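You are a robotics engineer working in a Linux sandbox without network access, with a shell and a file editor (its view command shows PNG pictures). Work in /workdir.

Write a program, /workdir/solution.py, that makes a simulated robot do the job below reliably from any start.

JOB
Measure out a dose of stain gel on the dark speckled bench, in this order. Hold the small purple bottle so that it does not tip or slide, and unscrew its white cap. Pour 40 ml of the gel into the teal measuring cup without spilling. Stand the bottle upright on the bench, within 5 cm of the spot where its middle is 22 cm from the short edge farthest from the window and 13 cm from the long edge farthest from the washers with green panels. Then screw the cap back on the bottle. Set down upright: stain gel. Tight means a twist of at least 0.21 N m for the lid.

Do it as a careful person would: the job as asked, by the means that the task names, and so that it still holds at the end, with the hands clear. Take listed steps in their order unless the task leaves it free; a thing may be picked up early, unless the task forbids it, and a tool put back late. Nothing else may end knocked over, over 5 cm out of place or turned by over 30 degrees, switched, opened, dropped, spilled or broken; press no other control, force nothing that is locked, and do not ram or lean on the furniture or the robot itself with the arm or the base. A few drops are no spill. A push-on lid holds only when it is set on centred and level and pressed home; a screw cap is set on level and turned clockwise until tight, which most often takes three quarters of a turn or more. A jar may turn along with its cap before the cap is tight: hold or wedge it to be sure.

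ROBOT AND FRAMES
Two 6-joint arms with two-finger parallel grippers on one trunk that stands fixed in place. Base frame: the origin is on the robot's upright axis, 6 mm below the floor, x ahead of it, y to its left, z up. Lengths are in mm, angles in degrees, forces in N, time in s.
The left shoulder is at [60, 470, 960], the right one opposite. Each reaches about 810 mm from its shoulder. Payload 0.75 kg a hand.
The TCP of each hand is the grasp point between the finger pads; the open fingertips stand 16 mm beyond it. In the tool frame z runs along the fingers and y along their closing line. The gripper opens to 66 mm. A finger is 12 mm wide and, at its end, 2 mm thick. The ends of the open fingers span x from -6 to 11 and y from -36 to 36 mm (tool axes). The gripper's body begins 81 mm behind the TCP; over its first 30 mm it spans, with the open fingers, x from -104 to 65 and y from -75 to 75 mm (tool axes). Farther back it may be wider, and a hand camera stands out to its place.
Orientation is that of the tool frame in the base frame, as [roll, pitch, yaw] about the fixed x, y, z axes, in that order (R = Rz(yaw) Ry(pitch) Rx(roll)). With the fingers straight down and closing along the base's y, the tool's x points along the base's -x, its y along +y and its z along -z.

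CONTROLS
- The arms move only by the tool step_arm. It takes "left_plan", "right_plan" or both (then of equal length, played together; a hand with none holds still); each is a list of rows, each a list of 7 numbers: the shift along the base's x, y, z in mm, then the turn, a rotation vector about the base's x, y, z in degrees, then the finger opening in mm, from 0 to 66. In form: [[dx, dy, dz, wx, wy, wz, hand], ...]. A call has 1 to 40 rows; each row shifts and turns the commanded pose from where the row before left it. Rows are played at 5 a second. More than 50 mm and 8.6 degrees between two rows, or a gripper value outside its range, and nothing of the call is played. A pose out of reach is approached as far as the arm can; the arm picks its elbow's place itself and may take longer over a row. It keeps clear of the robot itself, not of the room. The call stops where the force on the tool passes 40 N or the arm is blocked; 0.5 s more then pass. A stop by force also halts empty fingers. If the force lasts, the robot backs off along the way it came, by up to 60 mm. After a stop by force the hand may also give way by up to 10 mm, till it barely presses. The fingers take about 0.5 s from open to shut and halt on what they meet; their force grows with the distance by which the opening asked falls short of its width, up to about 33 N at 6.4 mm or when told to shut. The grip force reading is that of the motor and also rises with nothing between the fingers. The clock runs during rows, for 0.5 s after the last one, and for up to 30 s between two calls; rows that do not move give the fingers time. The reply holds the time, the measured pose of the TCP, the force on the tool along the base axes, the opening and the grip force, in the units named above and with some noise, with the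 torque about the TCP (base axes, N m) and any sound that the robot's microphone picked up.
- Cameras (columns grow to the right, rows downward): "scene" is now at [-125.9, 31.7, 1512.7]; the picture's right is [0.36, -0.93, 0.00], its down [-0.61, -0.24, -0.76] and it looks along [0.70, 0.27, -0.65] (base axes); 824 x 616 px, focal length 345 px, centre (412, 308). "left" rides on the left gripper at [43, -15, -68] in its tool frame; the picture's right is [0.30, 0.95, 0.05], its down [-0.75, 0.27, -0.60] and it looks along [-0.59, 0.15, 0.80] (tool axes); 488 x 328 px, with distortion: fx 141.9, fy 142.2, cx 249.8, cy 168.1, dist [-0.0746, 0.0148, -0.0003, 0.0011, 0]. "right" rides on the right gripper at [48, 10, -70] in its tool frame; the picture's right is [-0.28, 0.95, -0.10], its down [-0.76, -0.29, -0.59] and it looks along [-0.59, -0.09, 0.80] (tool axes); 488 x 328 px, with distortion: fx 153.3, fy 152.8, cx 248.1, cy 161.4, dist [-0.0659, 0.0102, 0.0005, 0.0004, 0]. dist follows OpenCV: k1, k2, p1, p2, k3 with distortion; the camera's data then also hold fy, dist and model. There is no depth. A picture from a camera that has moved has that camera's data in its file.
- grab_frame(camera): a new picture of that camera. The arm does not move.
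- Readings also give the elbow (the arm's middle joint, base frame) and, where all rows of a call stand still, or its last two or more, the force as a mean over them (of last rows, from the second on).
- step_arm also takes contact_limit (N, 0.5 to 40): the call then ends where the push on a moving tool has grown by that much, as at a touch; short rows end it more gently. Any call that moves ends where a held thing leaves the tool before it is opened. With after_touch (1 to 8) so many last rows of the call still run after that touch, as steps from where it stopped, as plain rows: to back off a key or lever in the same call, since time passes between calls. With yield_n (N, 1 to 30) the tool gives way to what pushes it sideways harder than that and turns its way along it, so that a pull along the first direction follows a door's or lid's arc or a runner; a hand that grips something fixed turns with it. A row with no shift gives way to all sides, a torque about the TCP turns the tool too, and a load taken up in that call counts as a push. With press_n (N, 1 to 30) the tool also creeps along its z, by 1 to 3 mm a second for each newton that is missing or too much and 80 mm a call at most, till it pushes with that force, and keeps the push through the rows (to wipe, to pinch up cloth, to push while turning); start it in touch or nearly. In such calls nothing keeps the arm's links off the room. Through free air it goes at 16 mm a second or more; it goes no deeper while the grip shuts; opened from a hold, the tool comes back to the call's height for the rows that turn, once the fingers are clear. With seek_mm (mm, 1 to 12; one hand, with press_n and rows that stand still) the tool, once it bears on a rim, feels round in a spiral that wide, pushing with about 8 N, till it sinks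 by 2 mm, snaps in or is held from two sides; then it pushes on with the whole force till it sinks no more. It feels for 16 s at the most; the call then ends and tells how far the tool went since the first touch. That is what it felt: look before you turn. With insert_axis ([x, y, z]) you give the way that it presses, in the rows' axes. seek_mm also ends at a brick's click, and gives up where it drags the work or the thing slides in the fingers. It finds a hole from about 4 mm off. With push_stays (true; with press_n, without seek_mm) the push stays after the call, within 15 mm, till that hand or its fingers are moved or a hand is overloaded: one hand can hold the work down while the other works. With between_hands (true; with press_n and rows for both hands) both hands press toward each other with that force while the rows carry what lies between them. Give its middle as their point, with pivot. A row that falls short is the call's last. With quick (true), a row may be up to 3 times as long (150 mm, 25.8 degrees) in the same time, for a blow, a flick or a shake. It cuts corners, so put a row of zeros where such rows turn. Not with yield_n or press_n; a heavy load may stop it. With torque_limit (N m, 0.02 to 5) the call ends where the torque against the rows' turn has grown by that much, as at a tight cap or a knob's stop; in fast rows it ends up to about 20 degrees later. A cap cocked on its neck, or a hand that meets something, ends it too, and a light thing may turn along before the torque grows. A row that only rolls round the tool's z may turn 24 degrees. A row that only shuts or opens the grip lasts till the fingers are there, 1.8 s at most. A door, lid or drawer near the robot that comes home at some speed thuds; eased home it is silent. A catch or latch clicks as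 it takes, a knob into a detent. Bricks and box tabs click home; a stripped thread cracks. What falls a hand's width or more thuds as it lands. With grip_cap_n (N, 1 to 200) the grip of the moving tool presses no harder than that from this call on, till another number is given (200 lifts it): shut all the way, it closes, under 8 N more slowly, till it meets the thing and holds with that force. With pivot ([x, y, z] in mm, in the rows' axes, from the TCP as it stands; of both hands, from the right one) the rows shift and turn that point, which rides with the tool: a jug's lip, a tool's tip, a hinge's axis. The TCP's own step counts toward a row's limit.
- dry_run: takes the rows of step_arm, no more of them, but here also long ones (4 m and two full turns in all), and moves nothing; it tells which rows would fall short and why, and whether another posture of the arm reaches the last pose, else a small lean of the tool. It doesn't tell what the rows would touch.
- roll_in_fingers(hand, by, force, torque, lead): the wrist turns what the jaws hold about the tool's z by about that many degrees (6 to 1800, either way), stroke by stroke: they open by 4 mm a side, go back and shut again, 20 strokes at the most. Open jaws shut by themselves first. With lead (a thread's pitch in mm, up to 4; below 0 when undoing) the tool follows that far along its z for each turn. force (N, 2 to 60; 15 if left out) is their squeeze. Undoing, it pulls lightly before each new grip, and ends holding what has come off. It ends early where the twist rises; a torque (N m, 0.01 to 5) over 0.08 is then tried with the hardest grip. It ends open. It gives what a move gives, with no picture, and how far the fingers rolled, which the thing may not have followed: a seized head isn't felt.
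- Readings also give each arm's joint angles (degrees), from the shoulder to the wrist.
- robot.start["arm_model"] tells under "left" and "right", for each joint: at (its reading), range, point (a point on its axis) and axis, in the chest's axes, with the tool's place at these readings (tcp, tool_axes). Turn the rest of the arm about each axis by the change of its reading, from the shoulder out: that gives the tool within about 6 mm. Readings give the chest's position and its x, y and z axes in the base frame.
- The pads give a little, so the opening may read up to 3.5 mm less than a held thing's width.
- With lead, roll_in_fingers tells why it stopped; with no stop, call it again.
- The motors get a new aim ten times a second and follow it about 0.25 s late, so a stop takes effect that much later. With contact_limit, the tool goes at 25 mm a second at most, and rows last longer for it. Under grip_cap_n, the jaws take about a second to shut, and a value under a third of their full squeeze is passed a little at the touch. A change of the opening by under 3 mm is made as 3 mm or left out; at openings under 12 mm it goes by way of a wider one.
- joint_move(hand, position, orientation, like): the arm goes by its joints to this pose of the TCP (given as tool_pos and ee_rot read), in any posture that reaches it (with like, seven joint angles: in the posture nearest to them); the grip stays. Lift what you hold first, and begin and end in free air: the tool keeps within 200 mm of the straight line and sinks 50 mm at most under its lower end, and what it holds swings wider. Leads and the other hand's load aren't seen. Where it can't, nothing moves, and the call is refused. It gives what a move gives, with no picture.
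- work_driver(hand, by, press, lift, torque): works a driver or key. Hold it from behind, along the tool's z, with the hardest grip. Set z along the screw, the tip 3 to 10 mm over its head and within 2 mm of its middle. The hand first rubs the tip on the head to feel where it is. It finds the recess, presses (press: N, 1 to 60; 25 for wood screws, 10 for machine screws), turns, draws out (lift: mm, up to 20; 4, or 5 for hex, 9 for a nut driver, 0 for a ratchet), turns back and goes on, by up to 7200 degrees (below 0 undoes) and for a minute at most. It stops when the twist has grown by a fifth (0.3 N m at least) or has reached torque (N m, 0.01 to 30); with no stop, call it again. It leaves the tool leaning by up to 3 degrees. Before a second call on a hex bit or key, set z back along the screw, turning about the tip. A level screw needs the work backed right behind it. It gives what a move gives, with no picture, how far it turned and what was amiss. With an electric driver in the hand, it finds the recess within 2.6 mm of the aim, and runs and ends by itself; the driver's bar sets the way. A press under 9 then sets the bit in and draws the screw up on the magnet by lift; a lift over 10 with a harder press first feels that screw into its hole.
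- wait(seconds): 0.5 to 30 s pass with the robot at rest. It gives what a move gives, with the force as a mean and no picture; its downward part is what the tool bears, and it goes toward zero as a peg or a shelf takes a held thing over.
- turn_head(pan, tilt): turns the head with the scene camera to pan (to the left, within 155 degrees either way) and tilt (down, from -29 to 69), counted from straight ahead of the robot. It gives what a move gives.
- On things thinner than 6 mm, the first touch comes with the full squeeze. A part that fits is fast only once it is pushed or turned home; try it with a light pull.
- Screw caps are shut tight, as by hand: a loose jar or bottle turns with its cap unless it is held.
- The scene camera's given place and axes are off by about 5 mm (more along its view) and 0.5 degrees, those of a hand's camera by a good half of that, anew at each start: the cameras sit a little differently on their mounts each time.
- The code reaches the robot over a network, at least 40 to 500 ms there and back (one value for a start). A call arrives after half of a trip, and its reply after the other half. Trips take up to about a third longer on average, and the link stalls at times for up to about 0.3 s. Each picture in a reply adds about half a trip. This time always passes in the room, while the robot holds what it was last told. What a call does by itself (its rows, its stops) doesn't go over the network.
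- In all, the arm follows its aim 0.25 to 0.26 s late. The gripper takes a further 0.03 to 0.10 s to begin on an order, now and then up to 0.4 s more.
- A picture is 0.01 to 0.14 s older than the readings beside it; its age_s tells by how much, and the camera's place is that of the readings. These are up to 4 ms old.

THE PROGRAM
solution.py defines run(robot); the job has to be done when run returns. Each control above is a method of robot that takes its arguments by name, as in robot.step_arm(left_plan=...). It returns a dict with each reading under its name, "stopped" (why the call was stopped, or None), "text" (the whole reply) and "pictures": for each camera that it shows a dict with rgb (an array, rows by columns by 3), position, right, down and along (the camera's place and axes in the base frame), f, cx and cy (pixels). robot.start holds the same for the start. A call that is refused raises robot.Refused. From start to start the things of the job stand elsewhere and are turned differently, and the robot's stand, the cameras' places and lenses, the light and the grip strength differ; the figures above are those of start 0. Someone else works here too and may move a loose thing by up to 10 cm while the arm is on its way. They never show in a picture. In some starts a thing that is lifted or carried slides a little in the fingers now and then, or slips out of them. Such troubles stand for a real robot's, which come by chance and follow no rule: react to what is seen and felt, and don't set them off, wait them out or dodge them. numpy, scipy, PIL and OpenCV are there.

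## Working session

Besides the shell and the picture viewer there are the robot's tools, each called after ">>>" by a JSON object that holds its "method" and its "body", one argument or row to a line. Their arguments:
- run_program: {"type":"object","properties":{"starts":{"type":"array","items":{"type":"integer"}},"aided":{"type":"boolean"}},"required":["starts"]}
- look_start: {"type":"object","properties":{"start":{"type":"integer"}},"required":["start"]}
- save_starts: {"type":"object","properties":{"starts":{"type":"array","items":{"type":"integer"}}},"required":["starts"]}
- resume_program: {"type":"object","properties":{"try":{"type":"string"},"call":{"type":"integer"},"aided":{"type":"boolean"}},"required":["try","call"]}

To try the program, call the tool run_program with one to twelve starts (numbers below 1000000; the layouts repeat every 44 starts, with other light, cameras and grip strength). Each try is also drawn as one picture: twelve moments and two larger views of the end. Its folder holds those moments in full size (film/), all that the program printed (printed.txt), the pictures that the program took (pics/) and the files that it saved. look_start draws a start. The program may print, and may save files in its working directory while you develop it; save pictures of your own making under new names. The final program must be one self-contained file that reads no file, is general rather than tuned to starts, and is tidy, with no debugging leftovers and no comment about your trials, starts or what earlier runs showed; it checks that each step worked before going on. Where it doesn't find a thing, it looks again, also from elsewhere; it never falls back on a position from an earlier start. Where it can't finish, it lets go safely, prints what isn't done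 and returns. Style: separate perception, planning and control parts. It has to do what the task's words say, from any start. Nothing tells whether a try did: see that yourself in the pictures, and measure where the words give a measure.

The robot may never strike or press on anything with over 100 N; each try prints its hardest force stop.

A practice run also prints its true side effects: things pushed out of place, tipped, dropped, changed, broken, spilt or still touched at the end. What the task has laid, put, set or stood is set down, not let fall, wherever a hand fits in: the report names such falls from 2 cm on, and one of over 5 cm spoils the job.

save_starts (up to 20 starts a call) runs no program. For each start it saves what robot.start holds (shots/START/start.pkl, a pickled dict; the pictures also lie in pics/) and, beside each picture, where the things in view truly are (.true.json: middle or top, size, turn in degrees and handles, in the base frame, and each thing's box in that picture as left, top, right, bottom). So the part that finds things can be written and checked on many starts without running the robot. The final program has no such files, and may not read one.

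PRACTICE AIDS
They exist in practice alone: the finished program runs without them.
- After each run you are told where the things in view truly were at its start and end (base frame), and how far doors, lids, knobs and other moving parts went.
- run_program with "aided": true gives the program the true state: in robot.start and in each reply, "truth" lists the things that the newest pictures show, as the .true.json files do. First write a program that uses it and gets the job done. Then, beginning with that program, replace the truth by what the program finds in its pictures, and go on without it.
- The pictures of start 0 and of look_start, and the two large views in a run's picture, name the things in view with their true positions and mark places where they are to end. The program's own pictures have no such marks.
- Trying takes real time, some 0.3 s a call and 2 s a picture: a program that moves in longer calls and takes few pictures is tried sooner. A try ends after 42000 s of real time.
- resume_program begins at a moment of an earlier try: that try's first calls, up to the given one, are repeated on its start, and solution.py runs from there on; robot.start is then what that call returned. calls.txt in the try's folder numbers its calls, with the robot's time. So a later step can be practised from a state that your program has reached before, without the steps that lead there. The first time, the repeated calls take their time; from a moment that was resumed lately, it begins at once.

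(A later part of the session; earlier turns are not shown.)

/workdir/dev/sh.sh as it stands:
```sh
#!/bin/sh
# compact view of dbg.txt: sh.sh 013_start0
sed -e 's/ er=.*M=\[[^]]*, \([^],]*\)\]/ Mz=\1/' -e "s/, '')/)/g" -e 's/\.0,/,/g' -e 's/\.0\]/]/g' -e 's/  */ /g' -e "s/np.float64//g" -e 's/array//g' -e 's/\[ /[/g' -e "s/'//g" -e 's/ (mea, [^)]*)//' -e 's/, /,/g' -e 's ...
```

View /workdir/runs/013_start0/film.png

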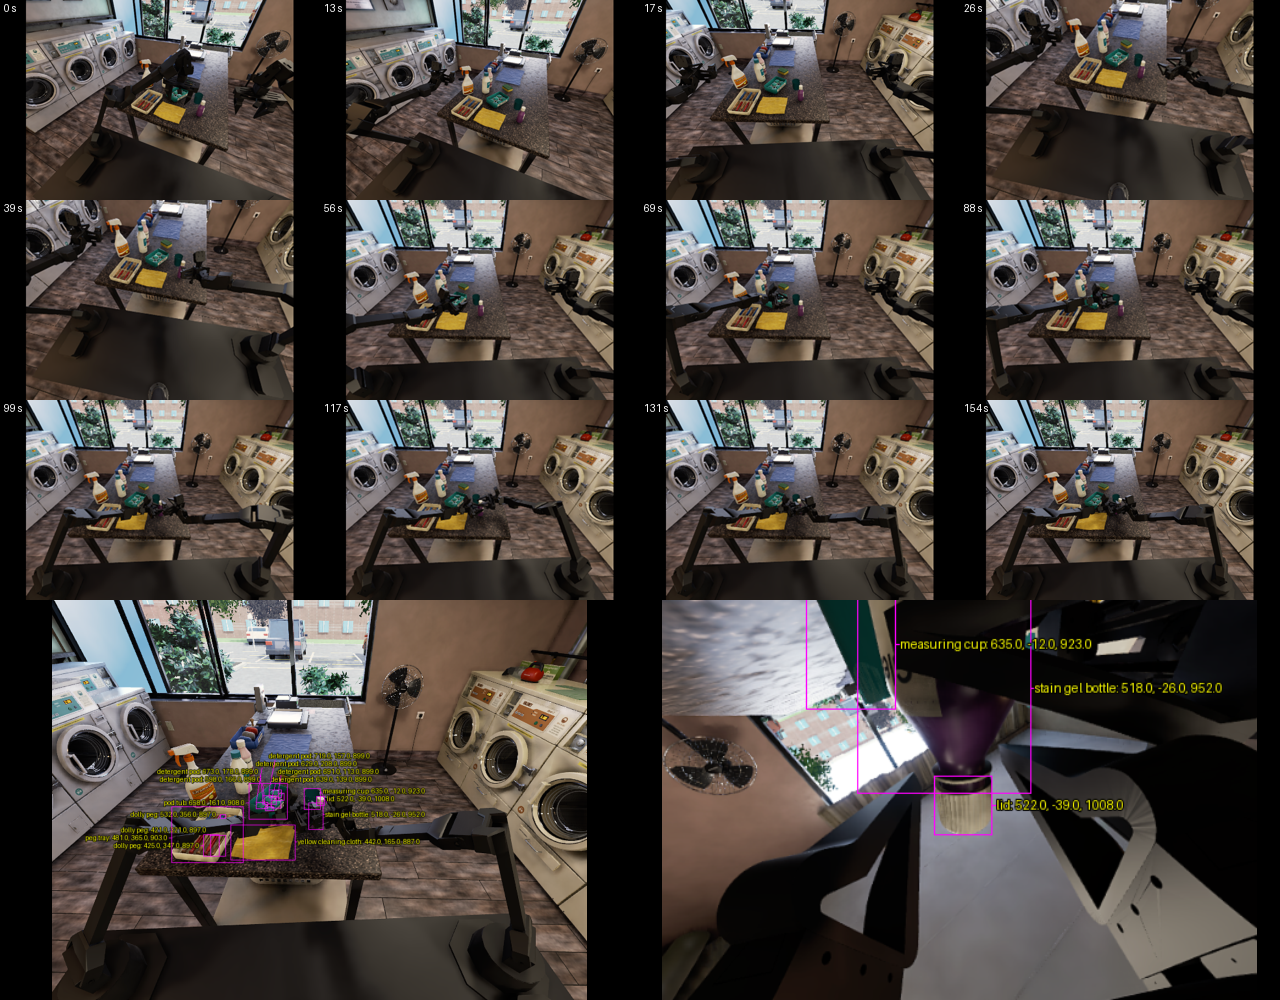

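```bash
cd /workdir && sh dev/sh.sh 013_start10 | sed -n '/> stand_at_goal/,/> screw_on/p' | sed 's/ q=[^]]*]//; s/look //; s/step//; s/stopped in \(row [0-9]*\).*/STOP \1/' | cut -c1-130 | paste - - ; sh dev/sh.sh 013_start10 | grep -n "plan_goal" | tail -1
```

```text
> stand_at_goal None T1352	 #205 left (sta,[454,8,946],73,0) (lid,[472,-479,1200],73,5)
> find_upright S([454.2 11.3 881.5] [-0 0.4] 0.41) 	 #206 2 l p=[454 12.1 948.1] e=[0.1 0.1 -0.1] Mz=0.23 w=42.8 
 #207 left (sta,[454,8,946],73,0) (lid,[472,-479,1200],73,5)	> close_on_bottle True 
 #208 18 r p=[450.9 -33.7 1061.3] e=[-0.4 -0.8 3.1] Mz=-0.42 w=21.1 	 #209 2 r p=[450.7 -31.3 1081.3] e=[-0.6 1.7 -4.5] Mz=0.35 w=21.1 
 #210 2 r p=[450.7 -32.8 1057.6] e=[-0.6 0.1 6.8] Mz=-0.33 w=21.1 	 #211 1 r p=[452.7 -33.2 1050.6] e=[1.4 -0.2 -0.2] Mz=0.4 w=21.1 
 #212 right (sta,[454,8,946],73,0) (lid,[453,-40,1051],158,0)	> check_cap None T1378
 #213 7 r p=[456.1 16.8 1040.3] e=[0.6 -1 -3.1] Mz=0.33 w=21.1 	 #214 left (sta,[454,8,946],73,0) (lid,[457,11,1041],158,6)
 #215 right (sta,[454,8,946],73,0) (lid,[457,11,1041],158,6)	> cap_offset [3.5 3.6 17.7] 
 #216 2 r p=[452.5 15.1 1035.4] e=[-0.1 1.9 0.8] Mz=-0.38 w=21.1 	 #217 left (sta,[454,8,946],73,0) (lid,[453,8,1036],159,6)
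 #218 right (sta,[454,8,946],73,0) (lid,[453,8,1036],159,6)	> cap_offset [-0.3 -0.2 11.4] 
 #219 1 r p=[453.5 14.6 1032.5] e=[0.6 -0.7 0.4] Mz=0.4 w=21.1 	 #220 left (sta,[454,8,946],73,0) (lid,[454,8,1032],158,6)
 #221 right (sta,[454,8,946],73,0) (lid,[454,8,1032],158,6)	> cap_offset [0.6 0.5 8.8] 
 #222 1 r p=[453.2 14.2 1026.2] e=[0.3 0 -2.4] Mz=-0.35 w=21.1 	 #223 left (sta,[454,8,946],73,0) (lid,[454,8,1027],158,6)
 #224 right (sta,[454,8,946],73,0) (lid,[454,8,1027],158,6)	> cap_offset [0.4 1 4.9] 
 #225 1 r p=[453.2 12.5 1023.8] e=[0.4 -0.6 -1.5] Mz=-0.35 w=21.1 	 #226 left (sta,[454,8,946],73,0) (lid,[454,6,1024],158,6)
 #227 right (sta,[454,8,946],73,0) (lid,[454,6,1024],158,6)	> cap_offset [-0.8 -0.2 2.8] 
 #228 1 r p=[452.6 12.4 1021.7] e=[-1.4 -0.3 -2.1] Mz=-0.45 w=21.1 	 #229 left (sta,[454,8,946],73,0) (lid,[453,6,1022],159,6)
 #230 right (sta,[454,8,946],73,0) (lid,[453,6,1022],159,6)	> cap_offset [0.4 -2 1.3] 
 #231 1 r p=[453.8 13.2 1021.5] e=[1.6 -1.3 -0.8] Mz=0.41 w=21.1 	 #232 left (sta,[454,9,946],73,0) (lid,[455,7,1022],159,6)
 #233 right (sta,[454,9,946],73,0) (lid,[455,7,1022],158,6)	> cap_offset [-0.8 -1.3 0.7] 
 #234 1 r p=[455.2 15.1 1018.8] e=[0.6 0.6 -4.1] Mz=-0.26 w=21.1 	 #235 left (sta,[454,9,946],73,0) (lid,[456,9,1019],159,6)
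 #236 right (sta,[454,9,946],73,0) (lid,[456,9,1019],159,6)	> cap_offset [1.9 1.7 -3.5] 
 #237 2 r p=[454.4 14.5 1018.6] e=[1.1 1.1 -5.7] Mz=-0.34 w=21.1 	 #238 3 r p=[453.6 14 1018.6] e=[0.3 0.5 -0.7] Mz=-0.06 w=21.1 
 #239 3 r p=[453.8 13.9 1013.7] e=[0.5 0.4 -0.6] Mz=-0.33 w=21.1 	 #240 3 r p=[453.8 13.9 1009.3] e=[0.5 0.4 0 ] Mz=-0.33 w=21.1 
 #241 3 r p=[453.3 13.9 1006.2] e=[0 0.4 2 ] Mz=-0.24 w=21.1 	 #242 3 r p=[453.1 13.6 1006.4] e=[-0.2 0.1 7.1] Mz=-0.3 w=21.1 
 #243 3 r p=[453.4 13.8 1006.2] e=[0.1 0.3 12 ] Mz=-0.21 w=21.1 	> seat_cap None T1448
 #244 1 r p=[453.6 13.9 1006.2] e=[0.2 0.2 -0 ] Mz=0.01 w=21.1 	 #245 13 r p=[454 12.1 1003.6] e=[0.6 -1.7 0.4] Mz=0.38 w=21.3 
> sweep (65.30 True) 	 #246 1 r p=[454 12.1 1003.5] e=[0 -0 -0.1] Mz=0.33 w=21.3 
 #247 2 r p=[454 12.1 1003.5] e=[0 -0 -0.1] Mz=0.22 w=48.3 	 #248 14 r p=[452.4 11.8 1000.3] e=[-1.7 -0.3 -3.2] Mz=-0.41 w=48.3 
> sweep (65.32 True) 	> release_cap [454 12.1 882.5] 
 #249 1 r p=[453.1 12.6 1003 ] e=[-0.9 0.5 -0.4] Mz=-0.42 w=48.3 	 #250 right (sta,[452,8,946],74,0) (lid,[452,8,1005],94,0)
> see_cap S([454.2 14.7 885.6] [-1.1 -0.9] 0.47) 	 #251 1 r p=[454.9 13.6 1002.1] e=[3.1 0.8 -4.4] Mz=0.38 w=48.3 
 #252 1 r p=[451.6 12.1 1006.4] e=[-0.1 -0.7 -0.2] Mz=0.31 w=48.3 	 #253 right (sta,[452,8,946],74,0) (lid,[452,8,1005],94,0)
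> find_upright S([452.4 12.9 883.8] [-0.6 -0.6] 0.41) 	> see_cap S([452.4 12.9 883.8] [-0.6 -0.6] 0.41) 
 #254 2 r p=[450.6 11.6 1006.7] e=[-1.1 -1.2 0.2] Mz=0.04 w=21.7 	> pinch_cap [451.7 12.2 883.7] 
 #255 13 r p=[451.6 10.5 1005.7] e=[-0.1 -1.7 2 ] Mz=0.42 w=21.7 	> sweep (64.91 True) 
 #256 1 r p=[451.6 10.3 1005.6] e=[0 -0.1 -0.1] Mz=-0.22 w=21.7 	 #257 2 r p=[451.4 10.3 1005.4] e=[-0.2 -0.1 -0.3] Mz=-0.08 w=47.7 
 #258 14 r p=[449.6 9.3 1010.1] e=[-2.1 -1 4.5] Mz=-0.37 w=47.7 	> sweep (64.69 True) 
> release_cap [451.6 10.3 884.6] 	 #259 1 r p=[451 11.4 1006.5] e=[-0.6 1.1 0.8] Mz=-0.42 w=47.7 
 #260 right (sta,[452,8,946],74,1) (lid,[452,7,1004],29,1)	> see_cap S([452.6 14.2 884.3] [-0.6 -1.4] 0.48) 
 #261 2 r p=[451.6 11.6 1005.3] e=[-0 1.3 -0.3] Mz=-0.07 w=21.7 	> pinch_cap [451.9 12.6 884.3] 
 #262 14 r p=[454 12.7 1004 ] e=[2.1 0.2 1.7] Mz=0.3 w=21.7 	> sweep (65.89 True) 
 #263 1 r p=[454 12.7 1003.9] e=[-0 0 -0.1] Mz=0.03 w=21.7 	 #264 2 r p=[454.3 13.3 1006.3] e=[0.3 0.6 2.3] Mz=0.06 w=47.7 
 #265 14 r p=[453.9 13.6 1004.4] e=[-0.1 0.9 0.5] Mz=-0.33 w=47.7 	> sweep (65.52 True) 
> release_cap [454 12.7 882.9] 	 #266 1 r p=[453.4 13.1 1004.4] e=[-0.6 0.3 0.5] Mz=-0.39 w=47.7 
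 #267 right (sta,[454,10,946],74,1) (lid,[454,9,1003],-36,1)	> see_cap S([454.8 15.1 884.1] [-0.7 -0.7] 0.52) 
 #268 2 r p=[453.8 13.2 1005.2] e=[-0.2 0.5 1.3] Mz=-0.41 w=21.9 	> pinch_cap [454 14.2 884.1] 
 #269 14 r p=[455.3 14 1003.9] e=[1.4 -0.2 1.7] Mz=0.74 w=21.7 	> sweep (65.42 True) 
 #270 1 r p=[455.3 14.1 1003.9] e=[-0 0.1 -0 ] Mz=0.29 w=21.7 	 #271 2 r p=[455.2 14.4 1004.2] e=[-0.2 0.4 0.3] Mz=0.15 w=47.7 
 #272 14 r p=[455 14 1002] e=[-0.3 -0.1 -1.8] Mz=-0.39 w=47.7 	> sweep (64.98 True) 
> release_cap [455.3 14.1 882.9] 	 #273 1 r p=[454.5 14.5 1002.8] e=[-0.8 0.4 -1.1] Mz=-0.3 w=47.7 
 #274 right (sta,[455,11,946],74,0) (lid,[455,10,1003],-101,0)	> see_cap S([460.7 22.6 883.9] [-2.8 -3.6] 0.55) 
 #275 2 r p=[455.6 14.6 1004.6] e=[0.2 0.5 0.7] Mz=0.3 w=21.9 	> pinch_cap [457.4 18.4 883.7] 
 #276 14 r p=[462.5 15.5 1003.6] e=[5.1 -3 2 ] Mz=0.7 w=19.6 	> sweep (65.93 True) 
 #277 1 r p=[462.7 15.4 1004 ] e=[0.2 -0.1 0.4] Mz=0.41 w=19.4 	 #278 2 r p=[463.2 15.3 1006.5] e=[0.6 -0.2 2.8] Mz=0.22 w=48.5 
 #279 14 r p=[463.5 15 1002.9] e=[0.8 -0.4 -1.2] Mz=-0.37 w=48.5 	> sweep (65.56 True) 
> release_cap [462.7 15.4 883 ] 	 #280 1 r p=[462.4 15.4 1002.5] e=[-0.3 0 -1.5] Mz=-0.41 w=48.5 
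 #281 right (sta,[452,8,946],74,0) (lid,[452,8,1003],-105,0)	> find_upright S([452.6 12.2 884.3] [-0.3 0.5] 0.49) 
> see_cap S([452.6 12.2 884.3] [-0.3 0.5] 0.49) 	 #282 2 r p=[454.2 13.3 999.9] e=[2.2 0 -5.3] Mz=0.4 w=48.5 
 #283 1 r p=[452.7 13.2 1006.3] e=[0.8 -0.1 1.1] Mz=0.24 w=48.5 	 #284 right (sta,[452,8,946],74,0) (lid,[452,8,1003],-105,0)
> see_cap S([452.7 12.7 884 ] [-0.5 0.2] 0.60) 	 #285 2 r p=[452 13.4 1006 ] e=[0 0.1 0.8] Mz=0.42 w=21.5 
> pinch_cap [452.2 12.9 884 ] 	 #286 14 r p=[454.7 9.5 1005.6] e=[2.6 -3.4 2.6] Mz=0.75 w=19.9 
> sweep (65.31 True) 	 #287 1 r p=[454.9 9.6 1005.5] e=[0.2 0.1 -0.1] Mz=-0.02 w=19.8 
 #288 2 r p=[454.3 10.3 1004.7] e=[-0.4 0.7 -0.9] Mz=-0.23 w=47.9 	 #289 14 r p=[452.5 10.1 1009.1] e=[-2.4 0.5 3.6] Mz=-0.37 w=47.9 
> sweep (64.99 True) 	> release_cap [454.9 9.6 884.5] 
 #290 1 r p=[454.3 9.7 1006.2] e=[-0.5 0.1 0.7] Mz=-0.43 w=47.9 	 #291 right (sta,[452,8,946],74,1) (lid,[452,7,1003],-112,1)
> see_cap S([452.3 13.4 884.5] [-0.5 -0.6] 0.55) 	 #292 1 r p=[453.5 10.9 1006.3] e=[2.2 -1.4 0.8] Mz=0.31 w=47.9 
 #293 1 r p=[451.8 12.6 1003.3] e=[0.5 0.4 -2.2] Mz=0.39 w=47.9 	 #294 1 r p=[450.3 12.8 1001.1] e=[-0.9 0.5 -4.4] Mz=-0.42 w=47.9 
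 #295 1 r p=[449.7 12.7 1004.9] e=[-1.6 0.5 -0.6] Mz=-0.27 w=47.9 	 #296 right (sta,[452,8,946],74,1) (lid,[452,7,1003],-112,1)
> see_cap S([451.7 12.8 883.6] [-0.3 -0.4] 0.57) 	 #297 2 r p=[450.4 12.2 1005.2] e=[-0.9 -0 -0.3] Mz=-0.34 w=21.5 
> pinch_cap [451.3 12.3 883.6] 	 #298 14 r p=[450.5 13.2 1005.3] e=[-0.9 1 3.1] Mz=-0.63 w=21.1 STOP row 4
> sweep (13.68 False) 	 #299 2 r p=[450.3 13.1 1005.3] e=[-0.1 -0.1 -0 ] Mz=-0.02 w=48.1 
> screw_on None T1674	
347:> plan_goal_hold (0.05 [453.5 12.3 883.2] -79.32 20.79 85.79) 
```

```bash
cd /workdir && wc -l src/* dev/*.py && cat src/0_geometry.py src/1_perception.py
```

```text
   116 src/0_geometry.py
   364 src/1_perception.py
   101 src/2_survey.py
   230 src/3_planning.py
   178 src/4_control.py
   473 src/5_job.py
    28 dev/a1.py
    12 dev/a10.py
    15 dev/a11.py
    14 dev/a12.py
    10 dev/a13.py
    15 dev/a14.py
    17 dev/a2.py
    28 dev/a4.py
    25 dev/a5.py
    17 dev/a6.py
    44 dev/a7.py
    18 dev/a8.py
    12 dev/a9.py
    45 dev/base0.py
   103 dev/base1.py
    53 dev/dbg.py
    37 dev/e1.py
    17 dev/e2.py
    32 dev/e3.py
    20 dev/e4.py
    54 dev/e5.py
    34 dev/e6.py
    54 dev/e7.py
    41 dev/e8.py
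    23 dev/layouts.py
    20 dev/lib.py
    29 dev/mkset.py
   137 dev/mock.py
    10 dev/mockrun.py
    15 dev/mont.py
    19 dev/prof.py
    14 dev/rect.py
    89 dev/sil.py
     9 dev/st9.py
    16 dev/t_fit.py
    20 dev/t_plan.py
     9 dev/t_scene.py
    30 dev/t_survey.py
    42 dev/vp.py
    10 dev/vw.py
  2699 total
import copy
import itertools
from collections import namedtuple

import cv2
import numpy as np
from scipy.ndimage import gaussian_filter1d
from scipy.spatial.transform import Rotation

# =============================================================================
# Geometry and kinematics (mm, degrees, base frame)
# =============================================================================

UP = np.array([0.0, 0.0, 1.0])
HANDS = ("left", "right")
OTHER = {"left": "right", "right": "left"}
SIDE = {"left": -1.0, "right": 1.0}
SHOULDER = {"left": np.array([60.0, 470.0, 959.8]), "right": np.array([60.0, -470.0, 959.8])}
UPPER_ARM, FOREARM, HAND_LENGTH, ELBOW_CRANK = 305.8, 300.0, 199.7, 11.23
BENCH_HEIGHT = 880.0  # only where the search for the true height begins


def norm(v):
    return np.linalg.norm(v, axis=-1)


def unit(v):
    return v / np.maximum(norm(v), 1e-12)[..., None]


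def flat(v):
    return v * [1.0, 1.0, 0.0]


def wrap(angle):
    return (angle + 180.0) % 360.0 - 180.0


def bearing(v):
    return np.degrees(np.arctan2(v[..., 1], v[..., 0]))


def angle_between(a, b):
    return np.degrees(np.arccos(np.clip(unit(a) @ unit(b), -1.0, 1.0)))


def turn(vector):
    """Rotation matrix of a rotation vector."""
    return cv2.Rodrigues(np.radians(np.asarray(vector, float)))[0]


def turn_vector(matrix):
    """Rotation vector of a rotation matrix."""
    return Rotation.from_matrix(matrix).as_rotvec(degrees=True)


def about_y(angle):
    return turn([0.0, angle, 0.0])


def about_z(angle):
    return turn([0.0, 0.0, angle])


def turn_onto(a, b):
    """Smallest rotation that takes direction a to direction b."""
    return turn(unit(np.cross(a, b)) * angle_between(a, b))


def side_grip(heading, pitch, roll=0.0):
    """Tool axes with the fingers along a heading and pitched below the horizontal."""
    return about_z(heading) @ about_y(90.0 + pitch) @ about_z(roll)


def forward(hand, q):
    """TCP and tool axes at six joint angles."""
    axes = about_z(q[0])
    elbow = SHOULDER[hand] + UPPER_ARM * (axes @ about_y(q[1] + ELBOW_CRANK))[:, 2]
    axes = axes @ about_y(q[1] + q[2])
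    wrist = elbow + FOREARM * axes[:, 2]
    axes = axes @ about_z(q[3]) @ about_y(q[4]) @ about_z(q[5])
    return wrist + HAND_LENGTH * axes[:, 2], axes


def wrist_offset(hand, tcp, axes):
    return tcp - HAND_LENGTH * axes[:, 2] - SHOULDER[hand]


def inverse(hand, tcp, axes, near=None):
    """Joint angles for a tool pose: with the wrist bent up, or else closest to `near`."""
    wrist = wrist_offset(hand, tcp, axes)
    span = min(norm(wrist), UPPER_ARM + FOREARM - 0.01)
    slope = angle_between(wrist, UP)
    excess = UPPER_ARM ** 2 - FOREARM ** 2
    upper = slope - np.degrees(np.arccos((span ** 2 + excess) / (2 * UPPER_ARM * span)))
    lower = slope + np.degrees(np.arccos((span ** 2 - excess) / (2 * FOREARM * span)))
    arm = [bearing(wrist), upper - ELBOW_CRANK, lower - upper + ELBOW_CRANK]
    rest = (about_z(arm[0]) @ about_y(lower)).T @ axes
    twist, bend = bearing(rest[:, 2]), angle_between(rest[:, 2], UP)
    roll = np.degrees(np.arctan2(rest[2, 1], -rest[2, 0]))
    bent_up = np.array(arm + [wrap(twist + 180.0), -bend, wrap(roll + 180.0)])
    if near is None:
        return bent_up
    return min(bent_up, np.array(arm + [twist, bend, roll]), key=lambda q: np.abs(q - near).sum())


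def read_pose(reading, hand):
    axes = Rotation.from_euler("xyz", reading[hand + "_ee_rot"], degrees=True).as_matrix()
    return np.array(reading[hand + "_tool_pos"], float), axes


def read_joints(reading, hand):
    """Motor angles, refined by the tool's pose, which is reported more finely."""
    mirror = np.array([SIDE[hand], 1, 1, SIDE[hand], 1, SIDE[hand]])
    coarse = np.delete(reading[hand + "_joint angles"], 2) * mirror
    return inverse(hand, *read_pose(reading, hand), coarse)


# =============================================================================
# Perception
# =============================================================================


class View:
    """A picture with its camera; `axes` and `origin` take camera to base coordinates."""

    def __init__(self, name, picture, reading):
        self.name, self.rgb = name, np.ascontiguousarray(picture["rgb"], np.uint8)
        self.smooth = cv2.GaussianBlur(self.rgb.astype(np.float32), (0, 0), 0.7)
        self.focal = np.array([picture["f"], picture.get("fy", picture["f"])])
        self.centre = np.array([picture["cx"], picture["cy"]]) - 0.5
        self.distortion = np.array(picture.get("dist", np.zeros(5)))[:4]
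        u, _, vt = np.linalg.svd(np.array([picture["right"], picture["down"], picture["along"]]).T)
        self.origin, self.axes = np.array(picture["position"], float), u @ vt
        self.joints, self.mount = None, (self.origin, self.axes)
        if name in HANDS:
            tcp, axes = read_pose(reading, name)
            self.joints = read_joints(reading, name)
            self.mount = (axes.T @ (self.origin - tcp), axes.T @ self.axes)

    def carried(self, tcp, axes):
        """This hand camera at another pose of its tool."""
        view = copy.copy(self)
        view.origin, view.axes = tcp + axes @ self.mount[0], axes @ self.mount[1]
        return view

    def _lens(self, x, y):
        k1, k2, p1, p2 = self.distortion
        r2 = x * x + y * y
        return (1 + k1 * r2 + k2 * r2 * r2,
                2 * p1 * x * y + p2 * (r2 + 2 * x * x),
                p1 * (r2 + 2 * y * y) + 2 * p2 * x * y)

    def project(self, points):
        local = (points - self.origin) @ self.axes
        depth = np.maximum(local[..., 2], 0.05 * np.abs(local).max(-1) + 1e-9)
        x, y = local[..., 0] / depth, local[..., 1] / depth
        gain, dx, dy = self._lens(x, y)
        return np.stack([x * gain + dx, y * gain + dy], -1) * self.focal + self.centre

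    def rays(self, pixels):
        seen = (np.asarray(pixels, float) - self.centre) / self.focal
        x, y = seen[..., 0], seen[..., 1]
        for _ in range(20 if self.distortion.any() else 0):
            gain, dx, dy = self._lens(x, y)
            x, y = (seen[..., 0] - dx) / gain, (seen[..., 1] - dy) / gain
        return unit(np.stack([x, y, np.ones_like(x)], -1)) @ self.axes.T

    def shows(self, pixels, margin=3):
        size = np.array(self.rgb.shape[1::-1])
        return ((pixels > margin) & (pixels < size - 1 - margin)).all(-1)

    def lines(self):
        """Straight edges: normals of their planes of sight (camera axes) and angular noise."""
        grey = cv2.cvtColor(self.rgb, cv2.COLOR_RGB2GRAY)
        grey = (255 * (grey / 255.0) ** 0.6).astype(np.uint8)
        found = cv2.createLineSegmentDetector(cv2.LSD_REFINE_STD, 1.0).detect(grey)[0]
        ends = np.zeros((0, 2, 2)) if found is None else found.reshape(-1, 2, 2)
        ends = ends[norm(ends[:, 0] - ends[:, 1]) > 12]
        normals = unit(np.cross(self.rays(ends[:, 0]), self.rays(ends[:, 1]))) @ self.axes
        return normals, np.hypot(0.45 / norm(ends[:, 0] - ends[:, 1]), 0.004)


def sample(image, pixels):
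    """Bilinear samples at an array of pixels; zero outside the picture."""
    where = np.clip(pixels, -9, 9999).astype(np.float32).reshape(1, -1, 2)
    parts = [cv2.remap(image, where[:, k:k + 30000], None, cv2.INTER_LINEAR)[0]
             for k in range(0, where.shape[1], 30000)]
    return np.concatenate(parts).reshape(pixels.shape[:-1] + image.shape[2:])


def ramp(value, low, high):
    return np.clip((value - low) / (high - low), 0.0, 1.0)


def purple(rgb):
    return ramp((np.minimum(rgb[..., 0], rgb[..., 2]) - rgb[..., 1]) / (rgb.max(-1) + 8), 0.05, 0.22)


def teal(rgb):
    return ramp((np.minimum(rgb[..., 1], rgb[..., 2]) - rgb[..., 0]) / (rgb.max(-1) + 8), 0.12, 0.40)


def pale(rgb):
    return ramp((rgb.max(-1) - rgb.min(-1)) / (rgb.max(-1) + 8), 0.55, 0.40)


def labelled(rgb):
    return np.maximum(purple(rgb), 0.6 * pale(rgb))


class Lathe:
    """A one-coloured solid of revolution, given as rows of (height, radius)."""

    def __init__(self, profile, colour, ends=(), pitch=3.0):
        self.profile, self.colour, self.ends = np.array(profile, float), colour, ends
        self.heights = np.arange(self.profile[0, 0] + pitch, self.profile[-1, 0] - 1.0, pitch)
        self.radii = self.radius(self.heights)
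        self.slopes = self.radius(self.heights + 0.5) - self.radius(self.heights - 0.5)

    def radius(self, height):
        return np.interp(height, *self.profile.T)

    def outline(self, foot, axis, eye, level):
        """Silhouette points and outward normals for an eye about `level` above the foot."""
        height = (eye - foot) @ axis
        toward = eye - foot - height * axis
        near = unit(toward)
        side = np.cross(axis, near)
        cos = np.clip((self.radii - self.slopes * (self.heights - height)) / norm(toward), -0.98, 0.98)
        points, normals = [], []
        for sign in (1, -1):
            out = np.outer(cos, near) + sign * np.outer(np.sqrt(1 - cos * cos), side)
            points.append(foot + np.outer(self.heights, axis) + self.radii[:, None] * out)
            normals.append(unit(out - np.outer(self.slopes, axis)))
        for sign in self.ends:
            end, radius = self.profile[-1 if sign > 0 else 0]
            angles = np.radians(np.linspace(-62, 62, 12) + 180 * (sign * (level - end) > 0))
            out = np.outer(np.cos(angles), near) + np.outer(np.sin(angles), side)
            points.append(foot + end * axis + radius * out)
            normal = unit(np.cross(np.cross(axis, out), points[-1] - eye))
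            normals.append(normal * sign * np.sign(normal @ axis)[:, None])
        return np.vstack(points), np.vstack(normals)

    def edge_weight(self, inner, outer):
        """How well the colours on either side of an edge suit this solid's outline."""
        if self.colour is pale:
            return pale(inner) * np.where(inner.sum(-1) > outer.sum(-1), 1.0, 0.3)
        own = purple if self.colour is labelled else self.colour
        return np.maximum(self.colour(inner), 0.3) * (1 - 0.85 * own(outer))


BASE = Lathe([(0.7, 21.0), (3, 22.0), (38, 22.0)], purple, [-1])
LABEL = Lathe([(36, 22.1), (73, 22.1), (77, 21.3)], labelled)
CONE = Lathe([(77, 21.3), (80, 20.1), (100, 10.1)], purple, pitch=2.0)
CAP_ON = Lathe([(110, 13.1), (130, 13.1), (131.5, 12.5)], pale, [1], pitch=2.0)
NECK = Lathe([(108, 10.1), (128, 10.1)], purple, [1], pitch=2.0)
CAP_OFF = Lathe([(0, 13.1), (20.5, 13.1), (22, 12.5)], pale, [-1, 1], pitch=2.0)
CUP_WALL = Lathe([(0.5, 26.3), (75, 31.3)], teal, [-1, 1])
SHUT_BOTTLE, OPEN_BOTTLE = (BASE, LABEL, CONE, CAP_ON), (BASE, LABEL, CONE, NECK)
CAP, CUP = (CAP_OFF,), (CUP_WALL,)
LIP, CAP_SEAT = 128.0, 109.5  # heights on the bottle of its mouth and of the shut cap's rim
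CUP_RIM, CUP_FLOOR, CUP_THICKNESS = 75.0, 2.5, 1.5


class Sighting:
    """A fitted outline: foot point, axis, share of the outline found, covariance of the place."""

    def __init__(self, foot, axis, score, spread):
        self.foot, self.axis, self.score, self.spread = foot, axis, score, spread


def edge_candidates(view, part, points, normals, reach):
    """Edges across a projected outline: pixel, image normal, offsets along it, their weights."""
    pixels = view.project(points)
    along = unit(view.project(points + 0.1 * np.cross(normals, unit(points - view.origin))) - pixels)
    across = along[:, ::-1] * [-1, 1]
    across *= np.sign(((view.project(points + 0.1 * normals) - pixels) * across).sum(1))[:, None]
    steps = np.arange(-reach - 2.5, reach + 2.6, 0.5)
    grid = pixels[:, None] + steps[:, None] * across[:, None]
    colours = sum(sample(view.smooth, grid + k * along[:, None]) for k in (-1, 0, 1)) / 3
    inner, outer = colours[:, :-10], colours[:, 10:]
    slope = norm(colours[:, 6:-4] - colours[:, 4:-6])
    contrast = (slope / (0.04 * (inner.max(-1) + outer.max(-1)) + 2)) ** 2
    before, after = np.roll(slope, 1, 1), np.roll(slope, -1, 1)
    peak = (slope >= before) & (slope > after) & view.shows(grid[:, 5:-5], 4)
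    peak[:, [0, -1]] = False
    fine = 0.25 * (before - after) / np.minimum(before - 2 * slope + after, -1e-6)
    weights = part.edge_weight(inner, outer) * contrast / (1 + contrast) * peak
    return pixels, across, steps[5:-5] + fine * peak, weights


def fit_outline(view, shape, foot, axis=UP, slack=6.0, lean=0.4, pivot=70.0):
    """Fit a shape's silhouette to the picture, within about `slack` mm and `lean` degrees."""
    level = (view.origin - foot) @ axis
    near = unit(view.origin - foot - level * axis)
    side = np.cross(axis, near)
    prior = np.array([slack] * 3 + [lean] * 2)

    def posed(x):
        tilted = turn(x[3] * near + x[4] * side) @ axis
        return foot + x[:3] + pivot * (axis - tilted), tilted

    def outlines(x):
        return [part.outline(*posed(x), view.origin, level) for part in shape]

    def descend(step, widths):
        for width in np.repeat(widths, 3):
            misses = offsets - (jacobian @ step)[:, None]
            votes = weights * np.exp(-0.5 * (misses / width) ** 2)
            support = votes.sum(1)
            trust = support / (support + 0.15) / width ** 2
            miss = (votes * misses).sum(1) / (support + 1e-9)
            information = jacobian.T @ (jacobian * trust[:, None]) + np.diag(prior ** -2.0)
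            pull = jacobian.T @ (trust * miss) - (state + step) / prior ** 2
            step = step + np.linalg.solve(information, pull)
        return support.sum(), step, information

    scale = view.focal[0] / norm(foot + pivot * axis - view.origin)
    state = np.zeros(5)
    stages = [(int(np.clip(2 * slack * scale, 6, 30)), [3, 2.2, 1.6]), (6, [1.6, 1.0]), (4, [0.8, 0.7])]
    for stage, (reach, widths) in enumerate(stages):
        found = [edge_candidates(view, part, *line, reach) for part, line in zip(shape, outlines(state))]
        pixels, across, offsets, weights = (np.concatenate(column) for column in zip(*found))
        moved = [view.project(np.vstack([line[0] for line in outlines(state + 0.1 * d)])) for d in np.eye(5)]
        jacobian = np.stack([((m - pixels) * across).sum(1) / 0.1 for m in moved], 1)
        starts = np.zeros((1, 5))
        if stage == 0:
            trials = np.random.default_rng(0).normal(size=(2000, 5)) * prior * 0.8
            cells = np.clip(np.round(2 * (trials @ jacobian.T + reach)), 0, weights.shape[1] - 1)
            table = gaussian_filter1d(weights, 4, axis=1, mode="constant")
            merit = table[np.arange(len(pixels)), cells.astype(int)].sum(1)
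            starts = np.vstack([starts, trials[np.argsort(-merit)[:6]]])
        total, step, information = max((descend(s, widths) for s in starts), key=lambda fit: fit[0])
        state = state + step
    score = total / max(view.shows(pixels).sum(), 0.3 * len(pixels))
    return Sighting(*posed(state), score, np.linalg.inv(information)[:3, :3])


def best_place(view, shape, feet):
    """Of many foot points, the one where an upright shape covers its colour best, and how well."""
    part = shape[0]
    mask = part.colour(view.smooth).astype(np.float32)
    heights, radii = np.hstack([[p.heights, p.radii] for p in shape if p.colour is part.colour])[:, 1::3]
    spine = feet[:, None] + np.outer(heights, UP)
    likely = sample(mask, view.project(spine)).mean(1) > 0.12
    if not likely.any():
        return feet[0], 0.0
    feet, spine = feet[likely], spine[likely]
    side = unit(np.cross(UP, view.origin - feet))[:, None] * radii[:, None]

    def cover(*fractions):
        return np.mean([sample(mask, view.project(spine + f * side)).mean(1) for f in fractions], 0)

    merit = cover(-0.75, -0.4, 0, 0.4, 0.75) - cover(-1.3, 1.3)
    near = unit(flat(view.origin - feet))
    top, top_radius = shape[-1].profile[-1]
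    beyond = np.stack([feet - 8 * UP + part.radii[0] * near,
                       feet + (top + 8) * UP + top_radius * near * np.sign(feet[:, 2:] + top - view.origin[2])], 1)
    merit -= 0.4 * sample(mask, view.project(beyond)).mean(1)
    if CAP_ON in shape:
        cap = sample(view.smooth, view.project(feet[:, None] + np.outer([116, 122, 128], UP)))
        shoulder = sample(view.smooth, view.project(feet[:, None] + np.outer([84, 90, 96], UP)))
        brighter = ramp(cap[..., 1] / (shoulder[..., 1].mean(1, keepdims=True) + 5), 1.2, 2.5)
        merit += 0.4 * ((pale(cap) * brighter).mean(1) - 0.5)
    return feet[np.argmax(merit)], merit.max()


def lattice(centre, spans, step):
    ticks = [np.arange(-(span // step), span // step + 1) * step for span in spans]
    return centre + np.stack(np.meshgrid(*ticks, indexing="ij"), -1).reshape(-1, len(spans))


def find_upright(view, shape, around, span, rise=0.0):
    """Look for a standing shape within `span` mm of a foot point and `rise` mm of its height."""
    step = max(3.0, min(span / 12, 6.0))
    foot, merit = best_place(view, shape, lattice(around, [span, span, rise], step))
    if merit < 0.2:
        return None
    sight = foot + 0.7 * shape[-1].profile[-1, 0] * UP - view.origin
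    trials = [foot + k * min(0.1 * norm(sight), 12.0) * unit(sight) for k in range(-2, 3)]
    sighting = max((fit_outline(view, shape, trial) for trial in trials), key=lambda s: s.score)
    return sighting if sighting.score > 0.2 else None


def room_alignment(normals, noise, room, trials):
    """The turn that lines up edges' planes of sight with the room's axes, and its covariance."""
    turned = Rotation.from_rotvec(-trials, degrees=True).as_matrix() @ room
    misses = np.abs(np.einsum("ni,tik->tnk", normals, turned)).min(2)
    votes = np.exp(-0.5 * (misses / np.hypot(noise, 0.008)) ** 2) / np.sqrt(noise)
    correction = turn(trials[np.argmax(votes.sum(1))])
    for _ in range(20):
        planes = normals @ correction.T
        directions = room.T[np.abs(planes @ room).argmin(1)]
        miss = (planes * directions).sum(1)
        trust = noise ** -2.0 / (1 + (miss / noise / 1.5) ** 2) ** 2
        jacobian = np.cross(planes, directions)
        information = jacobian.T @ (jacobian * trust[:, None]) + 100 * np.eye(3)
        correction = turn(-np.degrees(np.linalg.solve(information, jacobian.T @ (trust * miss)))) @ correction
    return correction, np.linalg.inv(information) * np.degrees(1.0) ** 2


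def window_heading(view):
    """Heading of the room axis that points at the window, or None if no window is in view."""
    rows, columns = np.nonzero(view.smooth.min(-1) > 185)
    rays = view.rays(np.stack([columns, rows], -1))
    rays = rays[rays[:, 2] > -0.22]
    if len(rays) < 1500:
        return None
    normals, noise = view.lines()
    correction, _ = room_alignment(normals @ view.axes.T, noise, np.eye(3), np.outer(np.arange(-45, 45, 0.5), UP))
    headings = -turn_vector(correction)[2] + np.arange(4) * 90.0
    return wrap(headings[np.argmin(np.abs(wrap(headings - bearing(rays.mean(0)))))])


def find_bench_corner(view, room, height, thing):
    """The speckled top's corner away from the window and the washers, near a thing on the top.

    `room` has its x axis toward the window and its y axis toward the washers with green panels.
    """
    cell, slab = 3.0, 30.0
    grey = np.log(cv2.cvtColor(view.rgb, cv2.COLOR_RGB2GRAY).astype(np.float32) + 10)
    grey = cv2.GaussianBlur(grey, (0, 0), 0.9)
    xx, yy, xy = (cv2.Sobel(grey, -1, *order, ksize=3) for order in ((2, 0), (0, 2), (1, 1)))
    specks = np.clip(-(xx + yy) / 2 - np.hypot((xx - yy) / 2, xy), 0, 0.15)
    ticks = np.arange(-650.0, 500.0, cell)
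    plan = np.stack(np.meshgrid(ticks, ticks, [0.0], indexing="ij"), -1)[:, :, 0]
    origin = flat(thing) + height * UP
    texture = sample(specks, view.project(origin + plan @ room.T))
    sums = cv2.integral(texture)
    i, j = np.meshgrid(*[np.nonzero((ticks > -560) & (ticks < 0))[0]] * 2, indexing="ij")

    def mean(i0, i1, j0, j1):
        total = sums[i + i1, j + j1] - sums[i + i0, j + j1] - sums[i + i1, j + j0] + sums[i + i0, j + j0]
        return total / ((i1 - i0) * (j1 - j0))

    short = sum(mean(0, w, 0, 110) - mean(-w, 0, 0, 110) for w in (5, 20))
    long = sum(mean(0, 110, 0, w) - mean(0, 110, -w, 0) for w in (5, 20))
    best = np.unravel_index(np.argmax(short + long + 2 * np.minimum(short, long)), i.shape)
    if min(short[best], long[best]) < 0.5 * mean(0, 60, 0, 60)[best]:
        return None
    corner = np.array([ticks[i[best]], ticks[j[best]], 0.0])
    eye = (view.origin - origin) @ room
    corner += flat(np.maximum(corner - eye, 0.0)) * slab / eye[2]  # a visible side is speckled too
    return origin + room @ corner




def find_clutter(view, corner, room, cup):
    """Points on the bench under the teal tub, which stands close to the work."""
    cells = corner + lattice(np.array([330.0, 330.0, 0.0]), [300, 300, 0], 15.0) @ room.T
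    tops = cells + 40 * UP
    sight = unit(tops - view.origin)
    past_cup = norm(np.cross(sight, cup + CUP_RIM / 2 * UP - view.origin)) > 55
    return cells[past_cup & (teal(sample(view.smooth, view.project(tops))) > 0.6)]


def gel_level(view, cup):
    """Height at which the gel, or the bare floor, meets the cup's far wall; None if that is hidden."""
    far = unit(flat(cup.foot - view.origin))
    angles, heights = np.radians(np.arange(-32, 33, 2)), np.arange(-4.0, 50.0, 0.2)
    outward = np.outer(np.cos(angles), far) + np.outer(np.sin(angles), np.cross(UP, far))
    radii = CUP_WALL.radius(heights) - CUP_THICKNESS
    wall = cup.foot + heights[:, None, None] * cup.axis + radii[:, None, None] * outward
    mouth = cup.foot + CUP_RIM * cup.axis
    entry = view.origin + (wall - view.origin) * (mouth[2] - view.origin[2]) / (wall[..., 2:] - view.origin[2])
    visible = norm(entry - mouth) < CUP_WALL.radius(CUP_RIM) - CUP_THICKNESS - 1.5
    colours = sample(view.rgb.astype(np.float32), view.project(wall))
    slopes = np.ma.array(gaussian_filter1d(colours, 4, axis=0, order=1), mask=np.dstack([~visible] * 3))
    change = norm(np.ma.median(slopes, axis=1).filled(0.0)) * (visible.sum(1) > 8)
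    peaks = (change >= np.roll(change, 1)) & (change > np.roll(change, -1)) & (np.roll(change, 2) > 0)
    peaks &= change > max(0.6 * change.max(), 4 * np.median(change[heights > 5]))
    return heights[peaks].max() if peaks.any() else None


def cup_volume(level):
    """Millilitres in the cup up to a height."""
    radius = CUP_WALL.radius((level + CUP_FLOOR) / 2) - CUP_THICKNESS
    return max(np.pi * radius ** 2 * (level - CUP_FLOOR) / 1000, 0.0)
```

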